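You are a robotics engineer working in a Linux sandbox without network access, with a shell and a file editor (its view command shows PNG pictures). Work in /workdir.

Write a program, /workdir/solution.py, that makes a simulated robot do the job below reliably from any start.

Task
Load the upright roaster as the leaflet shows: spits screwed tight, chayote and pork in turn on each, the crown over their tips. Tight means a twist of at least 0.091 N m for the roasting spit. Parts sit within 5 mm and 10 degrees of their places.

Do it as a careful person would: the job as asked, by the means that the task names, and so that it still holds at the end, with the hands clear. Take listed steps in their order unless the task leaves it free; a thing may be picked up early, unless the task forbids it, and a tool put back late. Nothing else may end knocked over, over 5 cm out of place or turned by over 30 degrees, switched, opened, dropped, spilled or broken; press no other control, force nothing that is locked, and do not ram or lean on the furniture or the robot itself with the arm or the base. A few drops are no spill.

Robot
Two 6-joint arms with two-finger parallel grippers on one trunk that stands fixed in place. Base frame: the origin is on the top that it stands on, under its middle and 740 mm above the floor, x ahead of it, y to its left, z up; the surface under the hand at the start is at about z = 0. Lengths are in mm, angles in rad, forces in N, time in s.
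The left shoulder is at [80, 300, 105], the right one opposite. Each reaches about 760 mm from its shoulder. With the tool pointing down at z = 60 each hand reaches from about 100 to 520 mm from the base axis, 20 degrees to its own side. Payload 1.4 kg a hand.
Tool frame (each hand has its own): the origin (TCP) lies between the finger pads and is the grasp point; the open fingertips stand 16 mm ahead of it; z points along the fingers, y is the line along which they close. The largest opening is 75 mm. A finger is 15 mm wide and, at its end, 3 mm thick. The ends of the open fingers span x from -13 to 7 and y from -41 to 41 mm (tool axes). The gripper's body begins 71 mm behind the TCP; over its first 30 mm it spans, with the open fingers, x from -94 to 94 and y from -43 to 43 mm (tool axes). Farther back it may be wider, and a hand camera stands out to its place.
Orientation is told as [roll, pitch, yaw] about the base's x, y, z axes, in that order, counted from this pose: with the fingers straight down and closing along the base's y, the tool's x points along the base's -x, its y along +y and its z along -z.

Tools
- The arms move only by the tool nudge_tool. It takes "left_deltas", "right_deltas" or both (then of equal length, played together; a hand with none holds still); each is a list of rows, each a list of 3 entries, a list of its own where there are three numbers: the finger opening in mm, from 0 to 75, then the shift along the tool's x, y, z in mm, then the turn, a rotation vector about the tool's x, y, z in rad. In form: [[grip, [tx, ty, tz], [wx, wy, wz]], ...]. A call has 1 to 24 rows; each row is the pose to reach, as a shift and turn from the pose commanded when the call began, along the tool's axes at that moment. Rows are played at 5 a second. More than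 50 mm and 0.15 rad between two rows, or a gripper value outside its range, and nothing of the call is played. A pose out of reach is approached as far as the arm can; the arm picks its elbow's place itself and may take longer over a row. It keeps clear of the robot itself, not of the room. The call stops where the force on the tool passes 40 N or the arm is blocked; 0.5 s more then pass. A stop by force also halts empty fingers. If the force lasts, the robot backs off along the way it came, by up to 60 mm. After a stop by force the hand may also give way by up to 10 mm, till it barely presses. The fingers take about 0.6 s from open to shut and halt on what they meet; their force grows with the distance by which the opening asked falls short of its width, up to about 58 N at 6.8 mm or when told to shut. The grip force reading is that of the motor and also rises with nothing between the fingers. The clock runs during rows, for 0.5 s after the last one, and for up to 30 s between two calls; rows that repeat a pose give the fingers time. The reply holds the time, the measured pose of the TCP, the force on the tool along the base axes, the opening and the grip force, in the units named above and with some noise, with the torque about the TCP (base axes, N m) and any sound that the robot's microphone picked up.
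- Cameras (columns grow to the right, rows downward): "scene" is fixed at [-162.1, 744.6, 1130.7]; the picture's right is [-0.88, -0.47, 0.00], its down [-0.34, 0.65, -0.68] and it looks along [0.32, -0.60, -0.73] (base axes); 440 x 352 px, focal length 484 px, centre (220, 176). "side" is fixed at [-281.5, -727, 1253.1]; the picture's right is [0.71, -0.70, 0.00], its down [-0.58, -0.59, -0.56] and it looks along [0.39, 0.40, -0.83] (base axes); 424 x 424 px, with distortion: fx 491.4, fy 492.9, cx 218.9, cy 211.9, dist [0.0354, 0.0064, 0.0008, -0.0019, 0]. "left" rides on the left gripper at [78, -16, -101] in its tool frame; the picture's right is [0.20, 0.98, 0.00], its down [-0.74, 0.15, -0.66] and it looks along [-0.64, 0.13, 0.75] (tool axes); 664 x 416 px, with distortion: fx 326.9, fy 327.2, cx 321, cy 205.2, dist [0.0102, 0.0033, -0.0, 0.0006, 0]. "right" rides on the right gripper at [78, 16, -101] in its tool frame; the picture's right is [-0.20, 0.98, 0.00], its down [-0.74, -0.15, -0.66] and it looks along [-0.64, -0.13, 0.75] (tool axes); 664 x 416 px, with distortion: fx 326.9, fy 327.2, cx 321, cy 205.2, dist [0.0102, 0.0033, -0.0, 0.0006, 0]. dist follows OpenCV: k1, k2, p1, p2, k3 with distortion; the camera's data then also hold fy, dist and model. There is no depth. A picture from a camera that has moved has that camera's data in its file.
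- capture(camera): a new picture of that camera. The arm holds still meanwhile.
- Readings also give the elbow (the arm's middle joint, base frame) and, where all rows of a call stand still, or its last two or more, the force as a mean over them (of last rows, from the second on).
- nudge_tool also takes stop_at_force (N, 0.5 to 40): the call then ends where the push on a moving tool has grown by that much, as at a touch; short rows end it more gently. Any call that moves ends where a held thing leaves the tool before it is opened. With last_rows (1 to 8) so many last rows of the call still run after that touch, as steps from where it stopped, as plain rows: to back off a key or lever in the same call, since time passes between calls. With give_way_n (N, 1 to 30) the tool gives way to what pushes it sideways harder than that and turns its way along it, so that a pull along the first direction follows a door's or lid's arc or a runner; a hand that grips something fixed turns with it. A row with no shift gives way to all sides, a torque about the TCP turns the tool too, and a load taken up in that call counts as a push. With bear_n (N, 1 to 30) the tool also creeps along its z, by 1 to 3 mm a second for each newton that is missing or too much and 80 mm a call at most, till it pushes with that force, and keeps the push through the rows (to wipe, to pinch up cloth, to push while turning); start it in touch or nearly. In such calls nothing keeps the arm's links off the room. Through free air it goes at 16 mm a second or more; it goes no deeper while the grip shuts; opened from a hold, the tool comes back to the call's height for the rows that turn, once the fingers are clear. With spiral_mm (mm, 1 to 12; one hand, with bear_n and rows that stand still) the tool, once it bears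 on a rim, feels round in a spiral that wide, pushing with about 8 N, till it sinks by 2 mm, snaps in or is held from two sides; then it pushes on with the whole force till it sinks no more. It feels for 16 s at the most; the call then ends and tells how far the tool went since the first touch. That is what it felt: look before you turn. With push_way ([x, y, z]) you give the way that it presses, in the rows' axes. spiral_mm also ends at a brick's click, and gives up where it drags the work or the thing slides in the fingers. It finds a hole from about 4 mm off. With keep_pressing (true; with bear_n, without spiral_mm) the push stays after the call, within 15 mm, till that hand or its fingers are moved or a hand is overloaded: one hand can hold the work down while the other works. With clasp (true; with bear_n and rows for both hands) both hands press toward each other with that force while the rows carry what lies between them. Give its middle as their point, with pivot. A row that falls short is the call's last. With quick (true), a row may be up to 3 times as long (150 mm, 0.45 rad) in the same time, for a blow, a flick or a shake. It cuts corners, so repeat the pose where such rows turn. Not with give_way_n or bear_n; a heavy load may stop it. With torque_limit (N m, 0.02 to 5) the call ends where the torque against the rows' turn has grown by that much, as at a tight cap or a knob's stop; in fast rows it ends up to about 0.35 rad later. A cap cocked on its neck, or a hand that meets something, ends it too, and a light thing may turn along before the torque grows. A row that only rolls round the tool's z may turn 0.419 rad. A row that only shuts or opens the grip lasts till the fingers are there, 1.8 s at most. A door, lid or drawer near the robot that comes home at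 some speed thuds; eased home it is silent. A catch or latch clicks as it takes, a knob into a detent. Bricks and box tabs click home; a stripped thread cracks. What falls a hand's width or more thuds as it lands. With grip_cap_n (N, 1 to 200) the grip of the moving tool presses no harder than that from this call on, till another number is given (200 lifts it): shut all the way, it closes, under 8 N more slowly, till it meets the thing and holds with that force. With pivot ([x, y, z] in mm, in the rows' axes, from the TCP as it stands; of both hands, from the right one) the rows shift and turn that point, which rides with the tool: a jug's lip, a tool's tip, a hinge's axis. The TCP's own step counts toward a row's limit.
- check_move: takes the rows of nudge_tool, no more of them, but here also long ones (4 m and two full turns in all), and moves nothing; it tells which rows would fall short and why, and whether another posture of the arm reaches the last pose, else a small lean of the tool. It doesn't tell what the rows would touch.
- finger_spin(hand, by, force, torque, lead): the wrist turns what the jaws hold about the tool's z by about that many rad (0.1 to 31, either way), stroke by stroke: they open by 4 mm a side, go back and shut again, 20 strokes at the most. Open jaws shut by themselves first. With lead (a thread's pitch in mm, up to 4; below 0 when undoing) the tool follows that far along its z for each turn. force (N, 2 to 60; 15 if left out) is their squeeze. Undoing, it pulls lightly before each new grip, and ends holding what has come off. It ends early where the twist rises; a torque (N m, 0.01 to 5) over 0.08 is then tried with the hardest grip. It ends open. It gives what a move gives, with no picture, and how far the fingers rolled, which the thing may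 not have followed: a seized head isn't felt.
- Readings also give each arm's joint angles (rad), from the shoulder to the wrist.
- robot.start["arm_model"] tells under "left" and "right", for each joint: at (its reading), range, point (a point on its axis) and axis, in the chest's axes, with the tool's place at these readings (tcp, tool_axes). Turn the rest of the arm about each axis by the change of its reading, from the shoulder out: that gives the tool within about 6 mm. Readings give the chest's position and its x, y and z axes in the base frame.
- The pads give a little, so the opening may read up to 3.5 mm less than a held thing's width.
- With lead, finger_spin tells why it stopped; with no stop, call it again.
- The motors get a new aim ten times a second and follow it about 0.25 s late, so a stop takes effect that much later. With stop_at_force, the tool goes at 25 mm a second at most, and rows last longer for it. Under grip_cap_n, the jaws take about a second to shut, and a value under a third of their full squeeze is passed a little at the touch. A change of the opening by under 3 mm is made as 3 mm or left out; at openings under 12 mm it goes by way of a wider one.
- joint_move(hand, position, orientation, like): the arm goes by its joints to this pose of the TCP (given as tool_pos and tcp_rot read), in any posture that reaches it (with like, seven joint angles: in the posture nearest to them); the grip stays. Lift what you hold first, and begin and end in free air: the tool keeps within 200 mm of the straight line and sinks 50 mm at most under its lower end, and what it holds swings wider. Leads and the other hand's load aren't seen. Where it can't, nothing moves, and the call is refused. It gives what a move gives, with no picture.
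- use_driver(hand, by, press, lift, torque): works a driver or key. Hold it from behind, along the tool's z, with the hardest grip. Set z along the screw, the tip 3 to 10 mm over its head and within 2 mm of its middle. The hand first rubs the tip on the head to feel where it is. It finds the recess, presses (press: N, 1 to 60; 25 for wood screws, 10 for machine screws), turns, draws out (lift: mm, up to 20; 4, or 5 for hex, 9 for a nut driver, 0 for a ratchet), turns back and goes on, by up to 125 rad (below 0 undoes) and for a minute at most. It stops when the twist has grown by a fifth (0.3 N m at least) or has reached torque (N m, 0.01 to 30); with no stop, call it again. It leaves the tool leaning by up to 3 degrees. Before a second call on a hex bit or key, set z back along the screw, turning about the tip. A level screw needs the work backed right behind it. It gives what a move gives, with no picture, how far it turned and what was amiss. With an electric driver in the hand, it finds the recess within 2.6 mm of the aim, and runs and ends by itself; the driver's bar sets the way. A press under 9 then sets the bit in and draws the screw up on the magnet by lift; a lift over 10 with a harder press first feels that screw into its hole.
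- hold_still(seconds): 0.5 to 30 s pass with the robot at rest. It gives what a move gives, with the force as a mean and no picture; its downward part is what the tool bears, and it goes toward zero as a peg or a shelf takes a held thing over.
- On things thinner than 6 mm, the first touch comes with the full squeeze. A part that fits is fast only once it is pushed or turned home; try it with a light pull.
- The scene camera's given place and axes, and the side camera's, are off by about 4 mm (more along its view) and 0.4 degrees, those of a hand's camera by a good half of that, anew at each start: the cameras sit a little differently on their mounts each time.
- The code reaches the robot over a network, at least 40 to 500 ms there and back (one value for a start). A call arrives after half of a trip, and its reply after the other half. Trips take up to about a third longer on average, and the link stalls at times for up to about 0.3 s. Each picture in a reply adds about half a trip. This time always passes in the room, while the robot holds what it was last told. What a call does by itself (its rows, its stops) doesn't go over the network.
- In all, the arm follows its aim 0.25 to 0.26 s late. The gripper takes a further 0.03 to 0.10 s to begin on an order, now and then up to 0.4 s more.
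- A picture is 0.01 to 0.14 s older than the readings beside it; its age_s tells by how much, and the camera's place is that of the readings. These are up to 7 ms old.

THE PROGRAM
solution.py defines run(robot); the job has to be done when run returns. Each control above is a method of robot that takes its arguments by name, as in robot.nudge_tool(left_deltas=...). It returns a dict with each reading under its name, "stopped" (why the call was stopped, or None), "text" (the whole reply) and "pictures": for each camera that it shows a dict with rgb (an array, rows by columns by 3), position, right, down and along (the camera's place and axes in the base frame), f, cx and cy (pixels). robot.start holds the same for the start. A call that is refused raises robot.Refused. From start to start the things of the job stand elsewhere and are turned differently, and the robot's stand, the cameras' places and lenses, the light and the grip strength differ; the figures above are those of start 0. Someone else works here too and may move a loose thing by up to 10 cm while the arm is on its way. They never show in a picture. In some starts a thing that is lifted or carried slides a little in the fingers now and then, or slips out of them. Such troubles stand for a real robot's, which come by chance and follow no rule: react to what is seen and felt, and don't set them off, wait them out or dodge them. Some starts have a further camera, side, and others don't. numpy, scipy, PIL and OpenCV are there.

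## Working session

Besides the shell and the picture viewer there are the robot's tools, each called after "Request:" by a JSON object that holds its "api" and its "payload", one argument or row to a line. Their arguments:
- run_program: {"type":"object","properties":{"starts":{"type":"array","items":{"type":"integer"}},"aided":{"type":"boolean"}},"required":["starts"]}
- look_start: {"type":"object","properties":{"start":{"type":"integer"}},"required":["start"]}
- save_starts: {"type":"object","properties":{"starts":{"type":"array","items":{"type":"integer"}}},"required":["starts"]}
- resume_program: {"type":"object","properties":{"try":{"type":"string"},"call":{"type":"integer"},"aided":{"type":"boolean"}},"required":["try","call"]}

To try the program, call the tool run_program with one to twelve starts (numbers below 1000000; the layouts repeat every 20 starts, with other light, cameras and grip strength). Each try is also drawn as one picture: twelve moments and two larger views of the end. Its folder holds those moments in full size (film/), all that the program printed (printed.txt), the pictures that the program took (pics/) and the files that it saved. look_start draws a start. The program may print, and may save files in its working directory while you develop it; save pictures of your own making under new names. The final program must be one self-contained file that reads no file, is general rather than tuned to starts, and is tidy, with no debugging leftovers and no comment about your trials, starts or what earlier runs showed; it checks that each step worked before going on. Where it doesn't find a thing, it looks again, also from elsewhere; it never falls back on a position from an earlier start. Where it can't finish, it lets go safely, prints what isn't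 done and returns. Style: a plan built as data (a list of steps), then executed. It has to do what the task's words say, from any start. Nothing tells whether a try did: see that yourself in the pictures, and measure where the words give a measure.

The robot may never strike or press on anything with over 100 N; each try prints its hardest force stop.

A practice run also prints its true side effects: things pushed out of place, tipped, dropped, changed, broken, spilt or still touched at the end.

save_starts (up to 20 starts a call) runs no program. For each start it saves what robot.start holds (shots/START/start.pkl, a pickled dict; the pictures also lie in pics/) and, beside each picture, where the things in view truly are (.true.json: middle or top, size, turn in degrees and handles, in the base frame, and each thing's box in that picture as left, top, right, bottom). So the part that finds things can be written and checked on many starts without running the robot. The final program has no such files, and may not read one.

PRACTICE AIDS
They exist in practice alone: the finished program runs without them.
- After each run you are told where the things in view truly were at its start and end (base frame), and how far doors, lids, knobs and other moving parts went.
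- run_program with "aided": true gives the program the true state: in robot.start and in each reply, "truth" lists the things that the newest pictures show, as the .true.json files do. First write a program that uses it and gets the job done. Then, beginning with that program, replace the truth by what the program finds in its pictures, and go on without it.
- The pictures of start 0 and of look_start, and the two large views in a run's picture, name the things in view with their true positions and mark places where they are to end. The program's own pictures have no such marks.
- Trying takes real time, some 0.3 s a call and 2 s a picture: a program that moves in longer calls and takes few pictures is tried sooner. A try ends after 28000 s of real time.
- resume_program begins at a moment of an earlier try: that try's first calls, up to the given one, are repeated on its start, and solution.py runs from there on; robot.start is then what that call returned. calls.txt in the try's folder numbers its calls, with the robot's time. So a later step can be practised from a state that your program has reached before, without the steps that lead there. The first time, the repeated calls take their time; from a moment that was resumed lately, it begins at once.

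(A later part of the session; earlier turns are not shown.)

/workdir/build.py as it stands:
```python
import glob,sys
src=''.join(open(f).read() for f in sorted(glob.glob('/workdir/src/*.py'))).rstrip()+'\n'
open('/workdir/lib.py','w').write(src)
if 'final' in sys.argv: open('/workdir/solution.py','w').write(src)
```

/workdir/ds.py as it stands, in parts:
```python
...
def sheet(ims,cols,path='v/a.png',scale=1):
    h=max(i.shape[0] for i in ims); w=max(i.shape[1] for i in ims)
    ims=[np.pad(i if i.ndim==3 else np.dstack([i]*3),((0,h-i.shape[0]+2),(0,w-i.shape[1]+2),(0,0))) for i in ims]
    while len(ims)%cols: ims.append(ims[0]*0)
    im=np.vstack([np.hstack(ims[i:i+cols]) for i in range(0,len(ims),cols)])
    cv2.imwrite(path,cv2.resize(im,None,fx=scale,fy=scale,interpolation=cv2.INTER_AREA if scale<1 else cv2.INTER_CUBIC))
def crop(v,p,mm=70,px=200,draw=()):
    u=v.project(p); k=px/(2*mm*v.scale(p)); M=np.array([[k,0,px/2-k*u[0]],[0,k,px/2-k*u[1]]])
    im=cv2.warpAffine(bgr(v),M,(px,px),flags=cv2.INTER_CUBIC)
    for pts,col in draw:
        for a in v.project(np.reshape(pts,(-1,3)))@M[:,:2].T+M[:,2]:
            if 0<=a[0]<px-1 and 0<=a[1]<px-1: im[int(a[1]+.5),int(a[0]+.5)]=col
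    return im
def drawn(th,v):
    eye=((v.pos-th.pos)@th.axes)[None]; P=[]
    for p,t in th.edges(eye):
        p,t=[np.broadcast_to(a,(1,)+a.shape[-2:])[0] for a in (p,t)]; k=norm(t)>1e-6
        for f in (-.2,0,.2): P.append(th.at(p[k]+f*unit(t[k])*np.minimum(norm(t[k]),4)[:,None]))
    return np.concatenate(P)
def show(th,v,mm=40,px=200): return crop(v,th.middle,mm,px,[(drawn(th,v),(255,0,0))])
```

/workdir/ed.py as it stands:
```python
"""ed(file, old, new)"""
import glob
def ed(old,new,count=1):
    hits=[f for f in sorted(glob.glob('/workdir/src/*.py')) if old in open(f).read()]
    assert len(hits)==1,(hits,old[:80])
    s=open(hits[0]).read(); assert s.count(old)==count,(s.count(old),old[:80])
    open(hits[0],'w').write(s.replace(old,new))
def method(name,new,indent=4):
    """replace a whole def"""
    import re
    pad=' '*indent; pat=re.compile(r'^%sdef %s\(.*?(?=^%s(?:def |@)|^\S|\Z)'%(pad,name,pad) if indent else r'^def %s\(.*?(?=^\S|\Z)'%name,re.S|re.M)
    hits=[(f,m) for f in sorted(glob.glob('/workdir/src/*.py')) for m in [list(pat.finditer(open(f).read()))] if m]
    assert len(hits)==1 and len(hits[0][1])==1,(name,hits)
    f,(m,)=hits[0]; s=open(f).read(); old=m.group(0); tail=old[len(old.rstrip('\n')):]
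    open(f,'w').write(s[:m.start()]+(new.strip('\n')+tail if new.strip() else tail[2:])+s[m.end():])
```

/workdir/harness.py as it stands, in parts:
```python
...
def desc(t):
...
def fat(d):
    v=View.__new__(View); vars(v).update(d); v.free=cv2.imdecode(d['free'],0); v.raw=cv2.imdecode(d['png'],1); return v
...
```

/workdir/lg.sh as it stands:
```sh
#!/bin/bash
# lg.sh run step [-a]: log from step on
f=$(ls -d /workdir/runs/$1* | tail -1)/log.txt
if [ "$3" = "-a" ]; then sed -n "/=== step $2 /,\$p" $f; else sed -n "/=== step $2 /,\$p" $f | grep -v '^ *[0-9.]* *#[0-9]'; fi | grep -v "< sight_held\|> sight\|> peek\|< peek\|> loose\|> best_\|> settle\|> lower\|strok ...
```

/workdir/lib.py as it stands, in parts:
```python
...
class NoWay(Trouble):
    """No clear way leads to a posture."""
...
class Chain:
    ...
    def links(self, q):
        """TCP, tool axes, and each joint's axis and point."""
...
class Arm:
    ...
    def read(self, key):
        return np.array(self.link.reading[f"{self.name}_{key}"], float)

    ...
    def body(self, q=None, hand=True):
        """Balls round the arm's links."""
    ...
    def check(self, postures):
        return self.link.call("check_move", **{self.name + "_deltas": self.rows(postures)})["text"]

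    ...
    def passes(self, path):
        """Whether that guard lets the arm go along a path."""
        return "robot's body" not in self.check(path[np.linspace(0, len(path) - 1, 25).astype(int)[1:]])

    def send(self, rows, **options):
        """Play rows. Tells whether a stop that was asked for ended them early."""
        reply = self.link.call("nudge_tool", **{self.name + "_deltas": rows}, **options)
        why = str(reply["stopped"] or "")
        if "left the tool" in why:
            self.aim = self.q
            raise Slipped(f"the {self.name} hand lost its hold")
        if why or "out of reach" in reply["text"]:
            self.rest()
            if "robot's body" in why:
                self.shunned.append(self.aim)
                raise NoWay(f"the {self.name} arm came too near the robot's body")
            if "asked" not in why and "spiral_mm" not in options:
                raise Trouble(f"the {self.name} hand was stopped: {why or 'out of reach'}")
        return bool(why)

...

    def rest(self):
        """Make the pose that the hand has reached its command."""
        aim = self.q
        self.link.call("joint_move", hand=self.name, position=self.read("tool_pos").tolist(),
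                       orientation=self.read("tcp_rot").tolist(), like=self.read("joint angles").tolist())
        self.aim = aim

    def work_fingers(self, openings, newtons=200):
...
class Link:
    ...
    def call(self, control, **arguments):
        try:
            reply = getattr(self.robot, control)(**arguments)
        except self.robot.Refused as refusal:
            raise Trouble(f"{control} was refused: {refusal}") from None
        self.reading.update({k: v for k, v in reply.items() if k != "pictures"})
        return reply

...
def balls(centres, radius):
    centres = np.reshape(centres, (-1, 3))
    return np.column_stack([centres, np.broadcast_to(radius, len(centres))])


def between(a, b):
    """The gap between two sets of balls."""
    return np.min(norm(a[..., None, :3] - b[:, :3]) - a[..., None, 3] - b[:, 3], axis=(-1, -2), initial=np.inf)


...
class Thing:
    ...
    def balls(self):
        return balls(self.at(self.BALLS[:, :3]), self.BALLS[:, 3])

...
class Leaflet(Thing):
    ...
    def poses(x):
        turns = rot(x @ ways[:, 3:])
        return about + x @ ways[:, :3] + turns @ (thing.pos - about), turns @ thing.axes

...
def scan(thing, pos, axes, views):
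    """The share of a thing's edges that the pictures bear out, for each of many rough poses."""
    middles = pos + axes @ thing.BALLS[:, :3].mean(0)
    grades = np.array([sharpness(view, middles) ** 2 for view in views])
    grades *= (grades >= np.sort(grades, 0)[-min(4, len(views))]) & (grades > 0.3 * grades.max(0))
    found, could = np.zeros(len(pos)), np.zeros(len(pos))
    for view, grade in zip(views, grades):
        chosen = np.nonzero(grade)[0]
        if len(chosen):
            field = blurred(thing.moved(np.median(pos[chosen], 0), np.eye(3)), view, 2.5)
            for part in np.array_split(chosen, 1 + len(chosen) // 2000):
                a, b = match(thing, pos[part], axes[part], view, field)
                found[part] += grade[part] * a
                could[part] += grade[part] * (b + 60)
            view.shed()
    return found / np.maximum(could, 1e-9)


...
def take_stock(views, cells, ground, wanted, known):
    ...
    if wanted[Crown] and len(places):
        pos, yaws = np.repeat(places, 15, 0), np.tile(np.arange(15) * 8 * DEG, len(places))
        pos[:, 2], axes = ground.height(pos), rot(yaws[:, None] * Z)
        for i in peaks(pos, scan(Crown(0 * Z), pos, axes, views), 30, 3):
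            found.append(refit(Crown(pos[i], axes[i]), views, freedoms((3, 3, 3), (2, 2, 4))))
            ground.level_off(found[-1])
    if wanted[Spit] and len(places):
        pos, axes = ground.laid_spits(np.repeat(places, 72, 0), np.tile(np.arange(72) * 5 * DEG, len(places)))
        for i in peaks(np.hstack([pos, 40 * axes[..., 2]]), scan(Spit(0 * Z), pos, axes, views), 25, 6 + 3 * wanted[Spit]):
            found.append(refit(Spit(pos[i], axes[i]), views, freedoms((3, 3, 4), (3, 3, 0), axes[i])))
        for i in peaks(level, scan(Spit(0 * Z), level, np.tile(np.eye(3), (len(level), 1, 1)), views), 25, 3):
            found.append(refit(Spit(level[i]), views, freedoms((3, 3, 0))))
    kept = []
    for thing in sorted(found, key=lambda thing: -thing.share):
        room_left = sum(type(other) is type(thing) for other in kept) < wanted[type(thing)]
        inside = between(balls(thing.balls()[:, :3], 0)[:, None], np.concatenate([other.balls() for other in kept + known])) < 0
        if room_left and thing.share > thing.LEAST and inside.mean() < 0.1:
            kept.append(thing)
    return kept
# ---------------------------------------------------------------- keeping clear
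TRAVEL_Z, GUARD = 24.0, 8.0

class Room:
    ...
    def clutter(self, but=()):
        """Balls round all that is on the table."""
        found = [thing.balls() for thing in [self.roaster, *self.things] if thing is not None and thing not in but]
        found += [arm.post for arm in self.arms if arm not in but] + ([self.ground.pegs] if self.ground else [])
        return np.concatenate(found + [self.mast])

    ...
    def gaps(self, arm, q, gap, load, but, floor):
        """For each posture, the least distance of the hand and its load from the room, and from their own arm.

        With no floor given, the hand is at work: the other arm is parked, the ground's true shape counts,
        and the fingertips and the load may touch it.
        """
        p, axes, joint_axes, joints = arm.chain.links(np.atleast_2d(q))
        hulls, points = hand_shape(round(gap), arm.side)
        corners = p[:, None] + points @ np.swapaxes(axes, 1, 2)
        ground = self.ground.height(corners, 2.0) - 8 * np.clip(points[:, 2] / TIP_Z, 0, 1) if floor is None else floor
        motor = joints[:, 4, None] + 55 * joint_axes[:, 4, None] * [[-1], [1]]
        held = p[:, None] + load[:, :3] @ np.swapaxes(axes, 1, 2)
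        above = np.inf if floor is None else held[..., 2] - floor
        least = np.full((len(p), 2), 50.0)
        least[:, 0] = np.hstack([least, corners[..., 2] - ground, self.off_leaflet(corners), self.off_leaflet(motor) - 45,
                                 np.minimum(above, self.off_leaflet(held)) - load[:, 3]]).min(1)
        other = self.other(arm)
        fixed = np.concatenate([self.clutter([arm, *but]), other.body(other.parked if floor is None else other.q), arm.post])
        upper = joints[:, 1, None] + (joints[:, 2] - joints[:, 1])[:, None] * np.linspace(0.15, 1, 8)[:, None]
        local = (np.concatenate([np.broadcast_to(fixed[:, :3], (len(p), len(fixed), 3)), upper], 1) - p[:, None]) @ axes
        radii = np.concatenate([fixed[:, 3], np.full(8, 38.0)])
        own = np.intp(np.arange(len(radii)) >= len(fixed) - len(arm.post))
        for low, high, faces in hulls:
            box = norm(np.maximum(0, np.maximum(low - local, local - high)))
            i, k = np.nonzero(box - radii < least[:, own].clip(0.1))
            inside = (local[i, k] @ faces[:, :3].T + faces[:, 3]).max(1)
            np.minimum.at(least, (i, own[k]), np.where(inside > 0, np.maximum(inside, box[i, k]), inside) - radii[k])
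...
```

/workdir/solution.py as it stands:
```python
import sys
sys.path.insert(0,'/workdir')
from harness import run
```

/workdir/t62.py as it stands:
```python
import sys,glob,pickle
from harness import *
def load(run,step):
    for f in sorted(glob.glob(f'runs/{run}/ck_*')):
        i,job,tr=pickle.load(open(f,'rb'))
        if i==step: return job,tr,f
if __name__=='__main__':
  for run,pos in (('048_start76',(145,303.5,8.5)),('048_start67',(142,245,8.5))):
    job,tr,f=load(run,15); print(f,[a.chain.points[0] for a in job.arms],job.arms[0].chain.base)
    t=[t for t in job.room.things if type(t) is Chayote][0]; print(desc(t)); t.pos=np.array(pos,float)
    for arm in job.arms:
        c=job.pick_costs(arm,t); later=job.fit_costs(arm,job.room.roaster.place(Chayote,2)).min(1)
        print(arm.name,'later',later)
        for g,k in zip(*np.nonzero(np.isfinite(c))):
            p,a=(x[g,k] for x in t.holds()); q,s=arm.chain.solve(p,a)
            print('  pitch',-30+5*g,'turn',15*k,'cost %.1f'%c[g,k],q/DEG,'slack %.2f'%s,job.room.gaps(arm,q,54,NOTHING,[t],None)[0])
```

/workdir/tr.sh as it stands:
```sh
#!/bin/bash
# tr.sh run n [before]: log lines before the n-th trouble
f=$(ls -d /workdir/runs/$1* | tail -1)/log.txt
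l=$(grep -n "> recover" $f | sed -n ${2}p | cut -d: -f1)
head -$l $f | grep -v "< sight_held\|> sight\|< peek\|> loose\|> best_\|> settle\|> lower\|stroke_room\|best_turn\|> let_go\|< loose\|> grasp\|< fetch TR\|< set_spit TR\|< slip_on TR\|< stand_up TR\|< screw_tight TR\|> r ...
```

```bash
cd /workdir && cat > e9.py <<'E'
from ed import *
ed('''for each of many rough poses."""
''','''for each of many rough poses; where it has parts, each must show."""
    if thing.PARTS:
        return np.prod([scan(part(0 * Z), pos, axes, views).clip(0) for part in thing.PARTS[:2 if axes[0, 2, 2] > 0.7 else 3]], 0)
''')
ed('25, 6 + 3 * wanted[Spit])','25, 10 + 2 * wanted[Spit])')
ed('(len(level), 1, 1)), views), 25, 3)','(len(level), 1, 1)), views), 25, 4)')
E
python3 e9.py; python3 build.py; W=175 ./tr.sh 050_start76 1 7; W=175 ./tr.sh 050_start69 1 7; for n in 6 7 8 9 10; do echo; W=175 ./tr.sh 050_start73 $n 6; done
```

```text
1329.1 > peek left [149.8 373.7 45.9] arr arr
1329.1 #895 check 1 1 left hand would fall short: row 1 (row 1: joint 6 at its end (1 is at the shoulder); short by 254.0 mm and 1.571 rad; another posture of the arm reaches 
1335.7 #897 l 24 p [191. 357.9 58.5] F [0.7 0.1 0.2] gap 75.0 0.2 
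1336.7 #898 l 4 p [167.4 362.4 48.5] F [1.1 0. 1.1] gap 75.0 0.0 {'left hand out of reach, approached as far as the arm can': "row 2 (row 2: the arm would meet the robot's bod
1337.5 #899 joint l p [167.7 362.5 48.4] F [0.7 0.4 -0.1] gap 75.0 0.0 
1337.5 < examine TROUBLE the left hand was stopped: out of reach
1337.5 < take_hold TROUBLE the left hand was stopped: out of reach
 749.9 < settle [-0.7 -0.3 1.3]
 751.6 #507 l 4 {'s': 9.0} p [226.7 -77.2 83.] F [-0.9 0.9 0.8] gap 5.8 51.8 
 753.8 #508 l 17 {'s': 6.0} p [226. -77. 80.8] F [-0.6 -0.3 1.5] gap 5.8 51.8 {'left hand out of reach, approached as far as the arm can': "row 8 (row 8: the arm would meet th
 754.6 #509 joint l p [226. -77.3 81.7] F [0. 0.4 0.5] gap 5.8 52.0 {'the left forearm leant on something, up to 13 N': ''}
 754.6 < lower TROUBLE the left hand was stopped: out of reach
 754.6 < lay_down TROUBLE the left hand was stopped: out of reach
 754.6 < put_aside TROUBLE the left hand was stopped: out of reach

1981.6 #1451 check 2 24 left hand would fall short: row 23, 24 (row 23: the arm would meet the other arm; short by 35.0 mm and 0.052 rad; another posture of the arm reaches th
1987.9 #1452 l 24 p [391.3 -64.8 205.5] F [-3.4 2.6 -1.9] gap 74.8 0.0 
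1989.9 #1453 l 13 p [160.8 -258.6 204.5] F [-0.4 4.9 -2.5] gap 74.8 0.0 {'left hand out of reach, approached as far as the arm can': 'row 7 (row 7: the arm would meet the othe
1990.7 #1454 joint l p [160.6 -259.1 203.8] F [-0.9 2.6 -2.2] gap 74.8 0.1 
1990.7 < examine TROUBLE the left hand was stopped: out of reach
1990.7 < take_hold TROUBLE the left hand was stopped: out of reach

2033.9 #1490 check 1 1 left hand would fall short: row 1 (row 1: the arm would meet the other arm; short by 37.0 mm and 0.105 rad; no clear posture reaches the last pose from 
2033.9 #1491 check 2 1 left hand would fall short: row 1 (row 1: the arm would meet the other arm; short by 38.0 mm and 0.052 rad; no clear posture reaches the last pose from 
2033.9 #1492 check 3 1 left hand would fall short: row 1 (row 1: the arm would meet the other arm; short by 39.0 mm and 0.227 rad; no clear posture reaches the last pose from 
2036.5 #1499 l 7 p [174.3 -262.8 58.5] F [0.5 -5.2 1.2] gap 53.6 0.1 {'left hand out of reach, approached as far as the arm can': 'row 3 (row 3: the arm would meet the other a
2037.3 #1500 joint l p [173.4 -262.6 56.8] F [0.6 -2.3 -0.1] gap 53.6 0.1 
2037.3 < take_hold TROUBLE the left hand was stopped: out of reach

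2082.4 #1537 check 1 1 left hand would fall short: row 1 (row 1: the arm would meet the other arm; short by 39.0 mm and 0.105 rad; no clear posture reaches the last pose from 
2082.4 #1538 check 2 1 left hand would fall short: row 1 (row 1: the arm would meet the other arm; short by 41.0 mm and 0.244 rad; no clear posture reaches the last pose from 
2082.4 #1539 check 3 1 left hand would fall short: row 1 (row 1: the arm would meet the other arm; short by 41.0 mm and 0.436 rad; no clear posture reaches the last pose from 
2085.6 #1550 l 7 p [175.8 -264.3 59.3] F [1.2 -4. 1.6] gap 53.6 0.0 {'left hand out of reach, approached as far as the arm can': 'row 3 (row 3: the arm would meet the other ar
2086.4 #1551 joint l p [175.4 -264.4 58.1] F [-1.2 3. -1.2] gap 53.6 0.0 
2086.4 < take_hold TROUBLE the left hand was stopped: out of reach

2126.7 #1586 check 2 1 left hand would fall short: row 1 (row 1: the arm would meet the other arm; short by 11.0 mm and 0.035 rad; no clear posture reaches the last pose from 
2133.6 #1593 l 24 p [584.7 126.3 266.8] F [-3.2 1.3 -3.1] gap 74.8 0.1 
2137.2 #1594 l 18 p [161.6 -263.2 93.8] F [-0.7 3.4 -1.1] gap 74.8 0.1 {'left hand out of reach, approached as far as the arm can': 'row 15 (row 15: the arm would meet the oth
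2137.2 #REFUSED joint_move it found no way there; nothing moved
2137.2 < examine TROUBLE joint_move was refused: it found no way there; nothing moved
2137.2 < take_hold TROUBLE joint_move was refused: it found no way there; nothing moved

2207.5 OFF left [6.4 3.7 -2.3] dq [-0.8 -0.6 1.4 -0.6 -0.4 -0.6] q [80.1 46.8 52. 44.8 93. 2.7] slack 0.05
2208.3 #1650 joint l p [164.2 -261.4 88.2] F [-0.5 -0.1 -0.6] gap 74.8 0.1 
2209.1 #1651 l 2 p [162.7 -263.4 90.6] F [-0.9 5.7 -0.9] gap 74.8 0.0 {'left hand out of reach, approached as far as the arm can': 'row 1 (row 1: the arm would meet the other 
2210.0 #1652 joint l p [162.9 -263.9 91.] F [1. -2.6 0.9] gap 74.8 0.1 
2210.0 < examine TROUBLE the left hand was stopped: out of reach
2210.0 < take_hold TROUBLE the left hand was stopped: out of reach
```

```bash
cd /workdir && grep -h -o "[a-z ]*leant[^']*" runs/0[45]*/log.txt | sort | uniq -c; grep -n "#50[4-9]\|#51[0-3] \|> lay_down" runs/050_start69/log.txt | sed 's/  */ /g' | cut -c1-330 | tail -11; grep -h "'stops so far'\|#" runs/050*/log.txt | grep -o "{'[a-z][^:]*':" | sort | uniq -c | sort -rn | head
```

```text
      2 the left forearm leant on something, up to 13 N
      1 the right forearm leant on something, up to 16 N
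      1 the right forearm leant on something, up to 20 N
      1 the right forearm leant on something, up to 21 N
      1 the right forearm leant on something, up to 22 N
      1 the right forearm leant on something, up to 4 N
      2 the right forearm leant on something, up to 5 N
      1 the right forearm leant on something, up to 6 N
118: 202.5 > lay_down left spit@[170. 5.7 0. ] tilt0 yaw0
366: 473.9 > lay_down left spit@[170. 5.7 0. ] tilt0 yaw0
597: 741.3 > lay_down left spit@[230. -74.3 0. ] tilt0 yaw0
598: 749.1 #504 nudge l 24 p [226.3 -76.6 102.5] F [-0.6 0.4 0.4] Tz 0.00 gap 5.8 52.1 
599: 749.9 #505 nudge l 1 p [226.4 -76.7 102.4] F [-0.1 0. 0.9] Tz -0.02 gap 5.8 51.8 
606: 751.6 #507 nudge l 4 {'stop_at_force': 9.0} p [226.7 -77.2 83. ] F [-0.9 0.9 0.8] Tz -0.02 gap 5.8 51.8 
607: 753.8 #508 nudge l 17 {'stop_at_force': 6.0} p [226. -77. 80.8] F [-0.6 -0.3 1.5] Tz -0.02 gap 5.8 51.8 {'left hand out of reach, approached as far as the arm can': "row 8 (row 8: the arm would meet the robot's body; short by 3.0 mm and 0.0 rad)", 'the left forearm leant on something, up to 13 N': ''}
608: 754.6 #509 joint l p [226. -77.3 81.7] F [0. 0.4 0.5] Tz -0.01 gap 5.8 52.0 {'the left forearm leant on something, up to 13 N': ''}
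617: 756.0 #510 nudge l 4 p [227. -77.6 100. ] F [ 0.3 -0.3 -3.1] Tz -0.02 gap 5.8 51.7 
621: 756.0 > lay_down left spit@[290. 45.7 10. ] tilt0 yaw0
622: 756.0 #511 check 1 1 left hand would fall short: row 1 (row 1: joint 6 at its end (1 is at the shoulder); short by 117.0 mm and 2.007 rad; another posture of the arm reaches the last pose)
    992 {'stop_at_force':
    747 {'grip_cap_n':
    163 {'stops so far':
     24 {'torque_limit':
      8 {'left hand out of reach, approached as far as the arm can':
      4 {'bear_n':
      3 {'the right tool went since the first touch':
      1 {'the left tool went since the first touch':
      1 {'the left forearm leant on something, up to 13 N':
      1 {'heard':
```

```bash
cd /workdir && grep -H "leant" runs/0[45]*/log.txt | sed 's/  */ /g; s/.log.txt//; s/runs.//; s/Tz.*{//' | cut -c1-200; grep -h "heard" runs/0[45]*/log.txt | sed 's/.*heard/heard/' | sort | uniq -c; ls runs/050_start69/film; grep -n "508\|^50[0-9]" runs/050_start69/calls.txt | head -3 | cut -c1-200; cat > t65.py <<'E'
from t62 import *
job,tr,f=load('050_start69',5); arm=job.arms[0]; print(f,arm.chain.base,[desc(t) for t in job.room.things if type(t) is Spit])
E
python3 t65.py; ls runs/050_start69/fits | grep "^50"
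```

```text
046_start60:1493.3 #733 nudge r 21 p [202.8 188.2 61.6] F [-1.3 -2.3 0.1] 'the right forearm leant on something, up to 22 N': ''}
048_start76:1461.1 #3333 nudge r 3 {'stop_at_force': 9.0} p [157.1 41.2 91.5] F [-1. -0.1 0.1] 'the right forearm leant on something, up to 6 N': ''}
048_start76:1464.3 #3334 nudge r 20 {'stop_at_force': 6.0} p [162.5 45.4 86.5] F [-0.1 -1.2 0.3] 'the right forearm leant on something, up to 20 N': ''}
048_start76:1465.1 #3335 joint r p [162.9 45.4 86.8] F [-0.6 -0.5 -0.2] 'the right forearm leant on something, up to 5 N': ''}
048_start76:1468.0 #3336 nudge r 17 {'stop_at_force': 6.0} p [164.3 46.8 84.1] F [-0.3 -0.7 -0.2] 'the right forearm leant on something, up to 21 N': ''}
048_start76:1468.8 #3337 joint r p [164.6 46.8 84.3] F [-0.3 -1.8 -0.8] 'the right forearm leant on something, up to 5 N': ''}
048_start76:1471.0 #3338 nudge r 15 {'stop_at_force': 6.0} p [164.6 47.3 84.1] F [-1.6 -0.9 0.3] 'the right forearm leant on something, up to 16 N': ''}
048_start76:1471.8 #3339 joint r p [164.8 47.5 84.5] F [-0.4 0. 0. ] 'the right forearm leant on something, up to 4 N': ''}
050_start69: 753.8 #508 nudge l 17 {'stop_at_force': 6.0} p [226. -77. 80.8] F [-0.6 -0.3 1.5] 'left hand out of reach, approached as far as the arm can': "row 8 (row 8: the arm would meet the robot's
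050_start69: 754.6 #509 joint l p [226. -77.3 81.7] F [0. 0.4 0.5] 'the left forearm leant on something, up to 13 N': ''}
     10 heard': 'thud'}
00_0s.png
01_47s.png
02_80s.png
03_137s.png
04_250s.png
05_384s.png
06_531s.png
07_730s.png
08_905s.png
09_1116s.png
10_1307s.png
11_1585s.png
375:375 508.5 s nudge_tool
500:500 739.3 s nudge_tool
501:501 741.3 s nudge_tool
runs/050_start69/ck_0476.pkl [ 55.3 302.1  68.9] ['spit@[499.3 126.9  25.1] tilt99 yaw66']
506_020_spit.pkl
```

```bash
cd /workdir && python3 -c "
import cv2,numpy as np
a=cv2.imread('runs/050_start69/film/07_730s.png'); print(a.shape)
b=cv2.imread('start0/pics/000_side.png'); h=520
cv2.imwrite('v/a.png',np.hstack([cv2.resize(x,(x.shape[1]*h//x.shape[0],h)) for x in (a,b)]))
"; cat > t65.py <<'E'
from t62 import *
job,tr,f=load('050_start69',5); arm=job.arms[0]
t,v,*_=pickle.load(open('runs/050_start69/fits/506_020_spit.pkl','rb')); q=v['q']; p,a,ax,j=arm.chain.links(q); print(q/DEG,'\n',p,a[:,2],'\n',j,'\n',ax[4],job.room.gaps(arm,q,6,NOTHING,(),None))
E
python3 t65.py
```

```text
(400, 640, 3)
[ 89.4  43.7  79.2  78.1 148.9 -64.6] 
 [223.6 -75.   98.6] [ 0.9  0.2 -0.5] 
 [[  55.3  302.1   68.9]
 [  55.   281.6  109.5]
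 [  55.1   94.1  295.4]
 [  59.8 -141.5  205.6]
 [  61.3 -150.7  122.3]
 [  91.  -106.9  120.4]] 
 [ 0.  -0.9 -0.4] [[33.6 50. ]]
```

View /workdir/v/a.png

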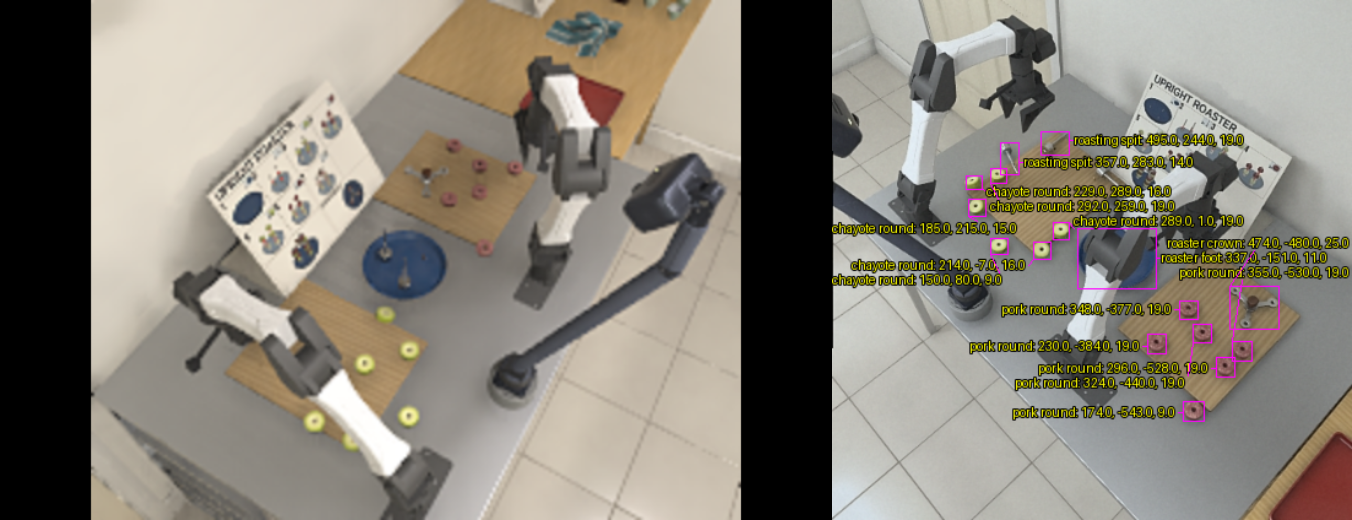

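```bash
cd /workdir && cat > e9.py <<'E'
from ed import *
ed('''        other = self.other(arm)
        fixed = np.concatenate([self.clutter([arm, *but]), other.body(other.parked if floor is None else other.q), arm.post])
''','''        other, clutter = self.other(arm), self.clutter([arm, *but])
        other = np.concatenate([other.body(other.parked if floor is None else other.q), other.post]) + [0, 0, 0, ARMS_APART]
        links = np.concatenate([arm.body(np.atleast_2d(q), hand=False), balls(joints[:, 4], 46.0)[:, None]], 1)
        least = np.minimum(least, np.column_stack([between(links[:, -2:], clutter), between(links, np.concatenate([self.mast, other])) + 15]))
        fixed = np.concatenate([clutter, other, arm.post])
''')
ed('TRAVEL_Z, GUARD = 24.0, 8.0','TRAVEL_Z, GUARD, ARMS_APART = 24.0, 8.0, 25.0')
ed('"""For each posture, the least distance of the hand and its load from the room, and from their own arm.','"""For each posture, the least distance of the hand and its load from the room, and of the arm from the robot itself.')
ed('''return "robot's body" not in self.check(''','''return "would meet" not in self.check(''')
ed('''            if "robot's body" in why:
                self.shunned.append(self.aim)
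                raise NoWay(f"the {self.name} arm came too near the robot's body")''','''            if "robot's body" in why or "would meet" in reply["text"]:
                self.shunned.append(self.aim)
                raise NoWay(f"the {self.name} arm came too near the rest of the robot")''')
method('rest','''    def rest(self):
        """Make the pose that the hand has reached its command."""
        self.aim = self.q
        with contextlib.suppress(Trouble):
            self.link.call("joint_move", hand=self.name, position=self.read("tool_pos").tolist(),
                           orientation=self.read("tcp_rot").tolist(), like=self.read("joint angles").tolist())
''')
E
python3 e9.py; python3 build.py; W=160 ./tr.sh 050_start70 1 8; echo; W=160 ./tr.sh 050_start70 2 8;  echo; W=160 ./tr.sh 050_start75 1 6;  echo; W=160 ./tr.sh 050_start75 2 10; echo; ./lg.sh 050_start76 15 | head -30 | grep -v "^ *[0-9.]* stock pork"
```

```text
 308.2 > peek left [389.4 178.7 182.] arr arr
 310.0 #271 l 4 p [390.2 176.9 180.8] F [0.9 0.7 -1.2] gap 75.0 0.1 
 310.0 fit 272_009_spit spit@[396.6 181.8 9.] tilt0 yaw-18 moved [7.2 4. 0.] turn [0. 0. 0.] share 0.06 vs truth [27.6 -31.2 1.] tilt0 yaw-11
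 310.0 < sight TROUBLE the spit is not where it was
 310.0 < examine TROUBLE the spit is not where it was
 310.0 < take_hold TROUBLE the spit is not where it was
 310.0 < wind TROUBLE the spit is not where it was
 310.0 > write_off 0

1537.0 < lower 8.64
1538.3 #1076 r 4 p [308.5 140.1 153.3] F [-2.9 -3.8 -1.9] gap 37.8 6.3 
1538.3 > line_up right 2 23 49.00
1538.3 > peek right [300.2 155.5 150.] arr arr
1540.0 #1079 r 3 p [306.5 134.6 142.9] F [0.5 1.5 1.7] gap 37.8 6.2 
1540.0 fit 1080_093_pork pork @[300. 152.7 136.2] tilt1 yaw-33 moved [-0.9 -2.6 -2.3] turn [0.4 -1.5 0.] share 0.26 vs truth [3. 2.7 -2.8] tilt43 yaw-19
1540.0 < line_up TROUBLE the pork round doesn't sit in the hand as it should
1540.0 < thread TROUBLE the pork round doesn't sit in the hand as it should

 860.0 > peek left [398.6 188.4 106.4] arr arr
 864.0 #475 l 5 p [397.5 174.2 102.7] F [-3.2 1.9 -1.] gap 74.8 0.0 
 864.0 fit 476_020_spit spit@[366.8 216.1 15.6] tilt96 yaw-46 moved [-1.9 -6.9 0.2] turn [0. -0. 3.5] share 0.00 vs truth [-52.3 -22.7 -4.4] tilt90 yaw-167
 864.0 < sight TROUBLE the spit is not where it was
 864.0 < examine TROUBLE the spit is not where it was
 864.0 < reach_rod TROUBLE the spit is not where it was

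1061.1 #589 joint r p [375.9 -303.5 96.7] F [-0.5 -0.4 0.4] gap 6.1 50.8 
1061.1 < lower 11.79
1078.7 #590 r 3 {'bear_n': 8, 'spiral_mm': 5, 'push_way': [-0.211328455548847, 0.006987982167417209, 0.9773901227148589]} p [374.5 -296.6 95.2] F [-0.8 -1.6 10.
1079.8 #591 joint r p [375.7 -296.5 96.1] F [-0.7 -0.8 1.7] gap 6.1 50.6 
1081.3 #592 r 3 p [375.2 -296.6 104.9] F [-0.5 -0.3 -2.3] gap 6.1 50.7 
1081.3 > line_up right 2 30 20.00 [[1.50,0.50,3],[1,2,0]]
1081.3 > peek right [373.6 -300.7 105.6] arr arr
1084.1 #595 r 4 p [375.7 -303.2 119.5] F [-2.8 0.6 -1.6] gap 6.1 50.7 
1084.1 fit 596_032_spit spit@[367.5 -318.2 48.5] tilt13 yaw-56 moved [-2.5 -8.9 5.6] turn [-5.4 1.5 -0.] share 0.24 vs truth [0.6 2.3 3.] tilt17 yaw62
1084.1 < line_up TROUBLE the spit doesn't sit in the hand as it should

1399.5 === step 15 put a chayote round on spit 3 (layer 3) call 958
1399.5 > slip_on Chayote 2
1399.5 > fetch Chayote 2
1399.5 > take_hold left chayo@[149.2 376.6 8.5] tilt0 yaw-0 arr
1399.5 > examine left chayo@[149.2 376.6 8.5] tilt0 yaw-0 [151.7 372.2 45.2] arr
1404.7 < examine TROUBLE the left hand gets no view
1404.7 < take_hold TROUBLE the left hand gets no view
1404.7 > bring_closer [chayo@[149.2 376.6 8.5] tilt0 yaw-0] {right,left}
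1404.7 < bring_closer False
1404.7 > stand_up [] {right,left}
1404.7 < stand_up False
1404.7 < fetch TROUBLE no hand can fetch a chayote round
1404.7 < slip_on TROUBLE no hand can fetch a chayote round
1404.7 > recover
1408.8 > look_round [149.2 376.6 0.]
1424.3 > restock [view971,view975,view979] [149.2 376.6 0.] 130.00
1424.3 stock chayo@[148.3 376.7 8.5] tilt0 yaw0 share 0.65 vs truth [-7.7 0.7 -0.5] tilt0 yaw173
1424.3 > slip_on Chayote 2
1424.3 > fetch Chayote 2
1424.3 > take_hold left chayo@[148.3 376.7 8.5] tilt0 yaw0 arr
1424.3 > examine left chayo@[148.3 376.7 8.5] tilt0 yaw0 [146.1 380.4 45.6] arr
1434.9 fit 993_068_chayo chayo@[149.8 372.9 8.5] tilt0 yaw0 moved [1.5 -3.8 0.] turn [0. 0. 0.] share 0.49 vs truth [-6.2 -3.1 -0.5] tilt0 yaw173
1443.6 < settle [1.4 -0.3 0.1]
1449.8 < lower 3.85
1450.8 > grasp left chayo@[149.8 372.9 12.9] tilt0 yaw0
1453.6 < take_hold [1,5]
1455.2 < fetch left
1455.2 > thread left 2
1455.2 > line_up left 2 8 66.00
1464.3 fit 1022_069_chayo chayo@[293.3 -76.5 139.6] tilt0 yaw117 moved [-3.4 -1. -1.] turn [0.2 0.3 -0.] share 0.64 vs truth [0.3 -0.5 0.6] tilt1 yaw-66
```

```bash
cd /workdir && W=150 ./tr.sh 050_start70 1 42 | head -36; echo; W=150 ./tr.sh 050_start70 2 19 | head -12
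```

```text
 275.3 OFF left [-3.8 3.3 3.3] dq [0.1 -0.2 -0.8 2. 1.1 0.7] q [11.2 10.9 93.1 73.3 86.1 102.7] slack 0.24
 276.5 #251 l 3 p [385.9 177.5 126.3] F [-1.6 3.8 11.7] gap 5.9 54.4 
 276.5 OFF left [-5. 1.3 4.7] dq [0.2 -0.7 -0.4 1.7 0.4 0.7] q [11.2 10.9 93.4 72.8 85.1 102.6] slack 0.24
 277.5 #252 l 2 p [386.9 177.7 126.1] F [-4.5 1.7 12.2] gap 5.9 53.7 
 277.5 OFF left [-6.1 -1.5 6.4] dq [0. -0.4 -0.9 2.3 -0.9 0.3] q [11. 11.3 93.1 72.9 85. 102.1] slack 0.25
 278.5 #253 l 2 p [386. 177.5 126.] F [-3.9 3.1 12.7] gap 5.9 54.2 
 278.5 OFF left [-6.1 -1.8 6.6] dq [-0. -0.7 -0.5 1.7 -1.1 -0.7] q [11.1 10.7 93.8 72.3 84.9 102.2] slack 0.25
 279.5 #254 l 2 p [386.2 177.1 125.6] F [-2. 1.9 15.9] gap 5.9 53.9 
 279.5 OFF left [-7.4 -2.6 8.] dq [-0.1 -1. -0.3 1.7 -1.5 -0.7] q [11.1 10.9 93.7 72.4 84.7 102.4] slack 0.25
 280.5 #255 l 2 p [386.4 176.8 125.3] F [-2.9 2.4 17.3] gap 5.9 54.6 
 280.5 OFF left [-7.2 -3.5 8.9] dq [-0.1 -1.1 -0.3 1.6 -1.9 -0.7] q [11. 11. 93.8 72.3 84.6 102.4] slack 0.25
 280.5 < settle [-3.2 -2.4 3.]
 283.7 #256 l 18 {'s': 8.0} p [385.9 163.6 125.2] F [-2.3 2. 10.6] gap 6.2 54.2 STOP 13 (left hand): touch
 284.5 #257 joint l p [385.9 163.2 126.2] F [-0.1 0.8 1.2] gap 6.2 53.6 
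 285.7 #258 l 23 {'s': 8.0} p [385.7 163. 126.3] F [-1.8 0.9 -1.2] gap 6.2 54.4 STOP 2 (left hand): touch
 286.5 #259 joint l p [385.8 163.1 126.5] F [-0.5 0.5 -0.6] gap 6.2 53.5 
 286.5 < lower 19.55
 300.7 #260 l 3 {'bear_n': 8, 'spiral_mm': 5, 'push_way': [-0.19081114982939437, -0.006743075266752247, 0.981603604331571]} p [372.9 172.8 111.4] F [2
 301.4 #261 joint l p [372.8 172.5 111.6] F [-1.2 -0.2 -0.2] gap 6.2 53.9 
 302.2 #262 joint l p [372.8 172.5 111.6] F [-0.4 0.2 -1.5] gap 6.2 53.8 
 302.2 > mount left 0
 303.2 #263 l 2 p [372.8 172.4 111.6] F [-0.4 -0.5 -0.8] gap 20.0 0.1 
 303.2 > withdraw left
 305.0 #264 l 6 p [373. 172.5 146.7] F [-2.2 -0.1 -1.4] gap 20.0 0.1 
 305.0 < set_spit None
 305.0 === step 2 screw spit 1 tight call 264
 305.0 > screw_tight 0
 305.0 > wind spit@[389.4 177.8 9.] tilt0 yaw-18 1300 6.70
 305.0 > take_hold left spit@[389.4 177.8 9.] tilt0 yaw-18 arr
 305.0 > examine left spit@[389.4 177.8 9.] tilt0 yaw-18 [389.4 178.7 137.] arr
 305.0 > peek left [389.4 178.7 137.] arr arr
 308.2 #267 l 3 p [386.1 175.8 138.1] F [-2.5 0.6 -1.8] gap 75.0 0.1 
 308.2 fit 268_008_spit spit@[393.8 181.2 9.] tilt0 yaw-18 moved [4.4 3.4 0.] turn [0. 0. 0.] share 0.06 vs truth [24.8 -31.8 1.] tilt0 yaw-11
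 308.2 < sight TROUBLE the spit is not where it was
 308.2 > peek left [389.4 178.7 182.] arr arr
 310.0 #271 l 4 p [390.2 176.9 180.8] F [0.9 0.7 -1.2] gap 75.0 0.1 

1524.4 > peek right [300.5 156.8 147.6] arr arr
1529.8 #1068 r 20 p [305.1 136.2 141.1] F [-2.3 -3.5 -2.] gap 39.6 2.5 
1529.8 fit 1069_091_pork pork @[299.4 156.4 135.7] tilt3 yaw-33 moved [-0.7 -1.3 -2.5] turn [-1.1 2.1 -0.] share 0.54 vs truth [3.4 2.4 -2.3] tilt1 ya
1529.8 fit 1069_092_roast roast@[341.3 193.2 0.] tilt0 yaw-18 moved [-0.9 -1.9 0.] turn [0. 0. 0.4] share 0.43 vs truth [1.3 -1.8 0.] tilt0 yaw11
1531.1 #1070 r 2 p [307.2 135.8 136.3] F [3.3 3.3 1.6] gap 39.6 2.6 
1532.1 #1071 r 2 p [307.2 137.1 135.1] F [-0.1 -0.5 -1.3] gap 39.6 2.6 
1532.1 < settle [-0.6 -0.4 -3.4]
1534.0 #1072 r 15 {'s': 5.0} p [307.7 137.7 128.3] F [-2.4 -3. -1.9] gap 37.0 20.1 STOP 6 (right hand): touch
1534.8 #1073 joint r p [307.5 136.7 127.5] F [0.4 0.1 -0.4] gap 37.8 6.4 
1536.2 #1074 r 9 {'s': 5.0} p [308.3 139.6 127.] F [-1.5 -2.5 -1.8] gap 37.8 6.2 STOP 4 (right hand): touch
1537.0 #1075 joint r p [308.1 139.5 127.] F [-0.7 0.2 -0.2] gap 37.8 6.7 
1537.0 < lower 8.64
```

```bash
cd /workdir && W=150 ./tr.sh 050_start75 2 75 | grep -v "joint\|> peek\|< settle" | head -50
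```

```text
 967.9 #535 r 2 p [227.2 2.3 139.2] F [0.6 0.8 1.6] gap 75.0 0.0 
 967.9 fit 536_023_spit spit@[234.2 23. 10.] tilt0 yaw0 moved [8.7 17.4 0.] turn [0. 0. 0.] share 0.48 vs truth [-2.8 3. 0.] tilt0 yaw118
 971.6 #540 r 3 p [234.2 21.2 139.] F [-0.9 -3.1 -2.] gap 24.1 0.0 
 972.9 #541 r 2 p [234.2 19.7 138.6] F [-0.7 -2.8 -2.3] gap 24.1 0.0 
 975.8 #542 r 10 {'s': 9.0} p [234.5 19.6 93.4] F [-0.3 -0.3 1.4] gap 24.1 0.0 
 977.9 #543 r 6 {'s': 6.0} p [234.5 19.9 88.8] F [-1.2 0.8 1.] gap 24.1 0.1 
 980.2 #544 r 6 p [235.2 20.4 88.1] F [0.8 1.6 3.1] gap 6.1 51.2 
 980.2 < take_hold [11,31]
 982.1 #545 r 5 p [234.1 20.4 112.] F [1.1 1.1 -3.1] gap 6.1 51.2 
 982.1 < fetch right
 982.1 > line_up right 2 30 20.00 [[1.50,0.50,3],[1,2,0]]
 988.5 #548 r 21 p [377.3 -306. 120.] F [-2.4 1. -0.5] gap 6.1 50.5 
 988.5 fit 549_024_spit spit@[370.2 -313.4 46.1] tilt10 yaw-56 moved [0. -1.4 2.3] turn [-1.6 0.2 0.] share 0.44 vs truth [0.9 3.5 1.3] tilt7 yaw61
 988.5 fit 549_025_roast roast@[398. -254.5 0.] tilt0 yaw3 moved [-1.4 1.7 0.] turn [0. 0. -0.5] share 0.77 vs truth [-0. 1.5 0.] tilt0 yaw-87
 991.4 #550 r 6 p [385.2 -308.4 101.2] F [-0.2 0.7 -0.1] gap 6.1 50.9 
 993.9 #551 r 14 {'s': 8.0} p [384.7 -307.7 96.4] F [-2.3 -0.3 0.1] gap 6.1 50.9 STOP 8 (right hand): touch
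 996.8 #553 r 10 {'s': 8.0} p [384.5 -307.7 96.5] F [-1.9 -0.1 0.4] gap 6.1 50.7 STOP 4 (right hand): touch
 998.0 < lower 1.90
 999.2 #555 r 2 p [384. -307.7 103.3] F [-0.5 0.4 -2.] gap 6.1 50.9 
 999.2 > line_up right 2 30 18.00 [[1.50,0.50,0],[1,2,0]]
1002.2 #558 r 4 p [377.2 -305.3 115.2] F [0.4 -0.5 -2.4] gap 6.1 50.9 
1002.2 fit 559_026_spit spit@[370.2 -311.8 39.3] tilt8 yaw-56 moved [-0.4 -0.7 0.1] turn [-0.4 0.4 -0.] share 0.46 vs truth [-0.3 3.1 -0.3] tilt6 yaw6
1002.2 fit 559_027_roast roast@[397.2 -254.9 0.] tilt0 yaw3 moved [-0.7 -0.4 0.] turn [0. 0. 0.1] share 0.74 vs truth [-0.8 1.1 0.] tilt0 yaw-87
1004.9 #560 r 5 p [376. -307. 100.] F [1.8 0.4 1.1] gap 6.1 50.8 
1006.2 #561 r 2 p [375.1 -306.9 99.2] F [0.5 0.8 -0.5] gap 6.1 51.2 
1007.5 #562 r 2 p [375.4 -306.8 99.4] F [0.8 -0.7 -0.5] gap 6.1 50.6 
1009.6 #563 r 15 {'s': 8.0} p [374.6 -305.5 96.8] F [-2.7 -1. -0.3] gap 6.1 50.9 STOP 6 (right hand): touch
1012.8 #565 r 13 {'s': 8.0} p [374.6 -305.2 96.8] F [-1.5 -1.2 0.8] gap 6.1 50.9 STOP 5 (right hand): touch
1013.9 < lower 12.40
1031.5 #567 r 3 {'bear_n': 8, 'spiral_mm': 5, 'push_way': [-0.12889495087965624, 0.0009321356354980084, 0.9916578153581447]} p [367.9 -298.2 95.5] F [
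1034.2 #569 r 3 p [369.2 -298. 104.8] F [-0.2 0.5 -1.5] gap 6.1 50.9 
1034.2 > line_up right 2 30 20.00 [[1.50,0.50,3],[1,2,0]]
1037.3 #572 r 4 p [375.7 -305.1 119.3] F [-2.7 0.5 -1.] gap 6.1 51.1 
1037.3 fit 573_028_spit spit@[368.5 -316.4 45.8] tilt12 yaw-56 moved [-1.1 -5.3 2.6] turn [-3.9 0.9 0.] share 0.45 vs truth [0.3 3.8 0.5] tilt11 yaw62
1037.3 fit 573_029_roast roast@[397.4 -254.1 0.] tilt0 yaw3 moved [0.1 0.8 0.] turn [0. 0. 0.1] share 0.79 vs truth [-0.6 1.9 0.] tilt0 yaw-87
1040.2 #574 r 6 p [367.6 -302.7 102.] F [2.2 0. 0.3] gap 6.1 50.7 
1042.6 #575 r 14 {'s': 8.0} p [367.7 -302. 96.8] F [-1.5 0.3 -0.9] gap 6.1 50.7 STOP 7 (right hand): touch
1045.4 #577 r 10 {'s': 8.0} p [367.7 -301.6 96.9] F [-3. 1.1 -0.6] gap 6.1 50.4 STOP 3 (right hand): touch
1046.5 < lower 2.01
1047.9 #579 r 2 p [366.9 -300.9 104.7] F [0. -0.6 -1.6] gap 6.1 51.1 
1047.9 > line_up right 2 30 18.00 [[1.50,0.50,0],[1,2,0]]
1050.8 #582 r 4 p [376.4 -304.5 117.5] F [-2. 1.2 -3.2] gap 6.1 51.2 
1050.8 fit 583_030_spit spit@[370. -311.6 41.4] tilt8 yaw-56 moved [-0.2 -0.8 0.1] turn [-0.6 0.2 -0.] share 0.45 vs truth [-0.1 3.3 -1.2] tilt7 yaw62
1050.8 fit 583_031_roast roast@[397.6 -253.7 0.] tilt0 yaw3 moved [0.2 0.5 0.] turn [0. 0. 0.] share 0.79 vs truth [-0.4 2.3 0.] tilt0 yaw-87
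1053.7 #584 r 6 p [375.6 -304.1 100.4] F [-0.9 1.7 0.6] gap 6.1 50.5 
1055.1 #585 r 2 p [376.3 -304.8 99.7] F [-2. 2.6 -1.8] gap 6.1 51.3 
1057.1 #586 r 15 {'s': 8.0} p [375.5 -304. 96.6] F [-2.6 -0.3 -0.8] gap 6.1 51.2 STOP 5 (right hand): touch
1060.0 #588 r 12 {'s': 8.0} p [375.8 -303.5 96.5] F [-1.8 1.6 -0.8] gap 6.1 51.2 STOP 4 (right hand): touch
1061.1 < lower 11.79
1078.7 #590 r 3 {'bear_n': 8, 'spiral_mm': 5, 'push_way': [-0.211328455548847, 0.006987982167417209, 0.9773901227148589]} p [374.5 -296.6 95.2] F [-0.
```

```bash
cd /workdir && cat > t66.py <<'E'
"""t66.py run call...: nut and stud close up"""
from harness import *
from ds import sheet
ims=[]
for n in sys.argv[2:]:
    fs=sorted(glob.glob(f'runs/{sys.argv[1]}/fits/{int(n):03d}_*')); R=[pickle.load(open(f,'rb')) for f in fs]; v=fat(R[0][1])
    held=R[0][5]; c=held.pos-6*Z
    ims.append(crop(v,c,34,440,[(drawn(r[5],v),(0,0,255)) for r in R]))
sheet(ims,3)
E
python3 t66.py 050_start75 549 559 583; W=150 ./tr.sh 050_start70 1 70 | grep -v "joint\|> peek\|< settle" | head -24
```

```text
 256.9 #235 l 24 p [363.3 265.2 148.3] F [-0.3 0.1 -2.5] gap 5.9 53.9 
 259.9 #236 l 12 p [388.5 178.4 133.1] F [2.7 -0.5 0.3] gap 5.9 53.8 
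 259.9 fit 237_004_spit spit@[388.8 192. 35.3] tilt7 yaw171 moved [0.5 -1.6 -7.5] turn [-1.1 -0.4 -0.] share 0.46 vs truth [0.9 -5.3 8.8] tilt8 yaw-11
 259.9 fit 237_005_roast roast@[340.3 192.9 0.] tilt0 yaw-19 moved [-0.9 -1.8 0.] turn [0. 0. -0.] share 0.59 vs truth [1.3 -2.1 0.] tilt0 yaw11
 261.6 #238 l 4 p [377.4 178.6 124.9] F [1.9 -1.4 -0.1] gap 5.9 54.2 
 261.6 OFF left [-3.9 4.3 -2.9] dq [0.2 0. 0.2 1. 1.5 0.7] q [12.3 9.7 94.7 73.4 87.2 103.7] slack 0.22
 262.9 #239 l 3 p [377.2 177.8 123.6] F [-3.9 0.8 -1.] gap 5.9 54.0 
 262.9 OFF left [-5.8 4.7 -2.2] dq [0.2 -0.2 0.3 1.3 1.5 0.6] q [12.3 9.8 95. 73.1 86.8 103.5] slack 0.23
 264.1 #240 l 3 p [377.7 177.6 125.2] F [-3. 1.3 -2.4] gap 5.9 54.4 
 264.1 OFF left [-7.6 5.5 -3.1] dq [0.2 0. 0.1 2. 1.7 0.2] q [12.3 10. 94.4 73.6 86.8 103.5] slack 0.23
 265.0 #241 l 2 p [377.7 177.9 125.4] F [-0.4 -0.6 -1.7] gap 5.9 54.2 
 265.0 OFF left [-7.5 6.3 -3.8] dq [0.1 0.4 -0.2 2.4 1.7 0.3] q [12.1 10. 94.4 73.7 86.5 103.4] slack 0.24
 266.0 #242 l 2 p [377.1 177.5 125.2] F [1.1 0.4 0.6] gap 5.9 54.1 
 266.0 OFF left [-9.4 7.2 -4.9] dq [0. 0.1 0.3 2.3 1.8 -0.3] q [12.2 9.7 94.8 73.3 86.5 103.5] slack 0.24
 267.0 #243 l 2 p [377.7 176.8 125.5] F [-5.5 1.7 -4.2] gap 5.9 54.0 
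 267.0 OFF left [-10. 6.8 -4.3] dq [0.1 0.1 0.2 2.6 1.8 0.4] q [12.3 10. 94.4 73.6 86.5 103.2] slack 0.25
 270.4 #244 l 14 {'s': 8.0} p [376.6 174.8 115.2] F [-0.9 -0.1 5.2] gap 5.9 53.8 
 270.4 OFF left [-10.7 4. 0.4] dq [-0. -0.2 -0.2 2.9 0.6 -0.3] q [12.1 9.7 97.3 70.7 85.4 103.4] slack 0.25
 271.4 #245 l 2 p [376.5 173.3 125.2] F [-2.2 0.3 -2.9] gap 5.9 53.9 
 271.4 OFF left [-4.2 1.8 -3.2] dq [0.2 0.2 0.3 0.8 0.7 0.2] q [12.2 9.6 95.2 72.8 85.1 103.3] slack 0.23
 271.4 > line_up left 0 19 18.00 [[1.50,0.50,0],[1,2,0]]
 273.2 #248 l 4 p [389.2 173.9 139.5] F [-3.3 1.1 -2.1] gap 5.9 54.1 
 273.2 fit 249_006_spit spit@[390.2 188.1 41.8] tilt8 yaw171 moved [-0.2 0.5 0.1] turn [0.8 0.1 0.] share 0.48 vs truth [1.1 -4.9 7.3] tilt8 yaw-11
 273.2 fit 249_007_roast roast@[340.1 194.3 0.] tilt0 yaw-18 moved [-0.2 1.4 0.] turn [0. 0. 0.1] share 0.57 vs truth [1.1 -0.7 0.] tilt0 yaw11
```

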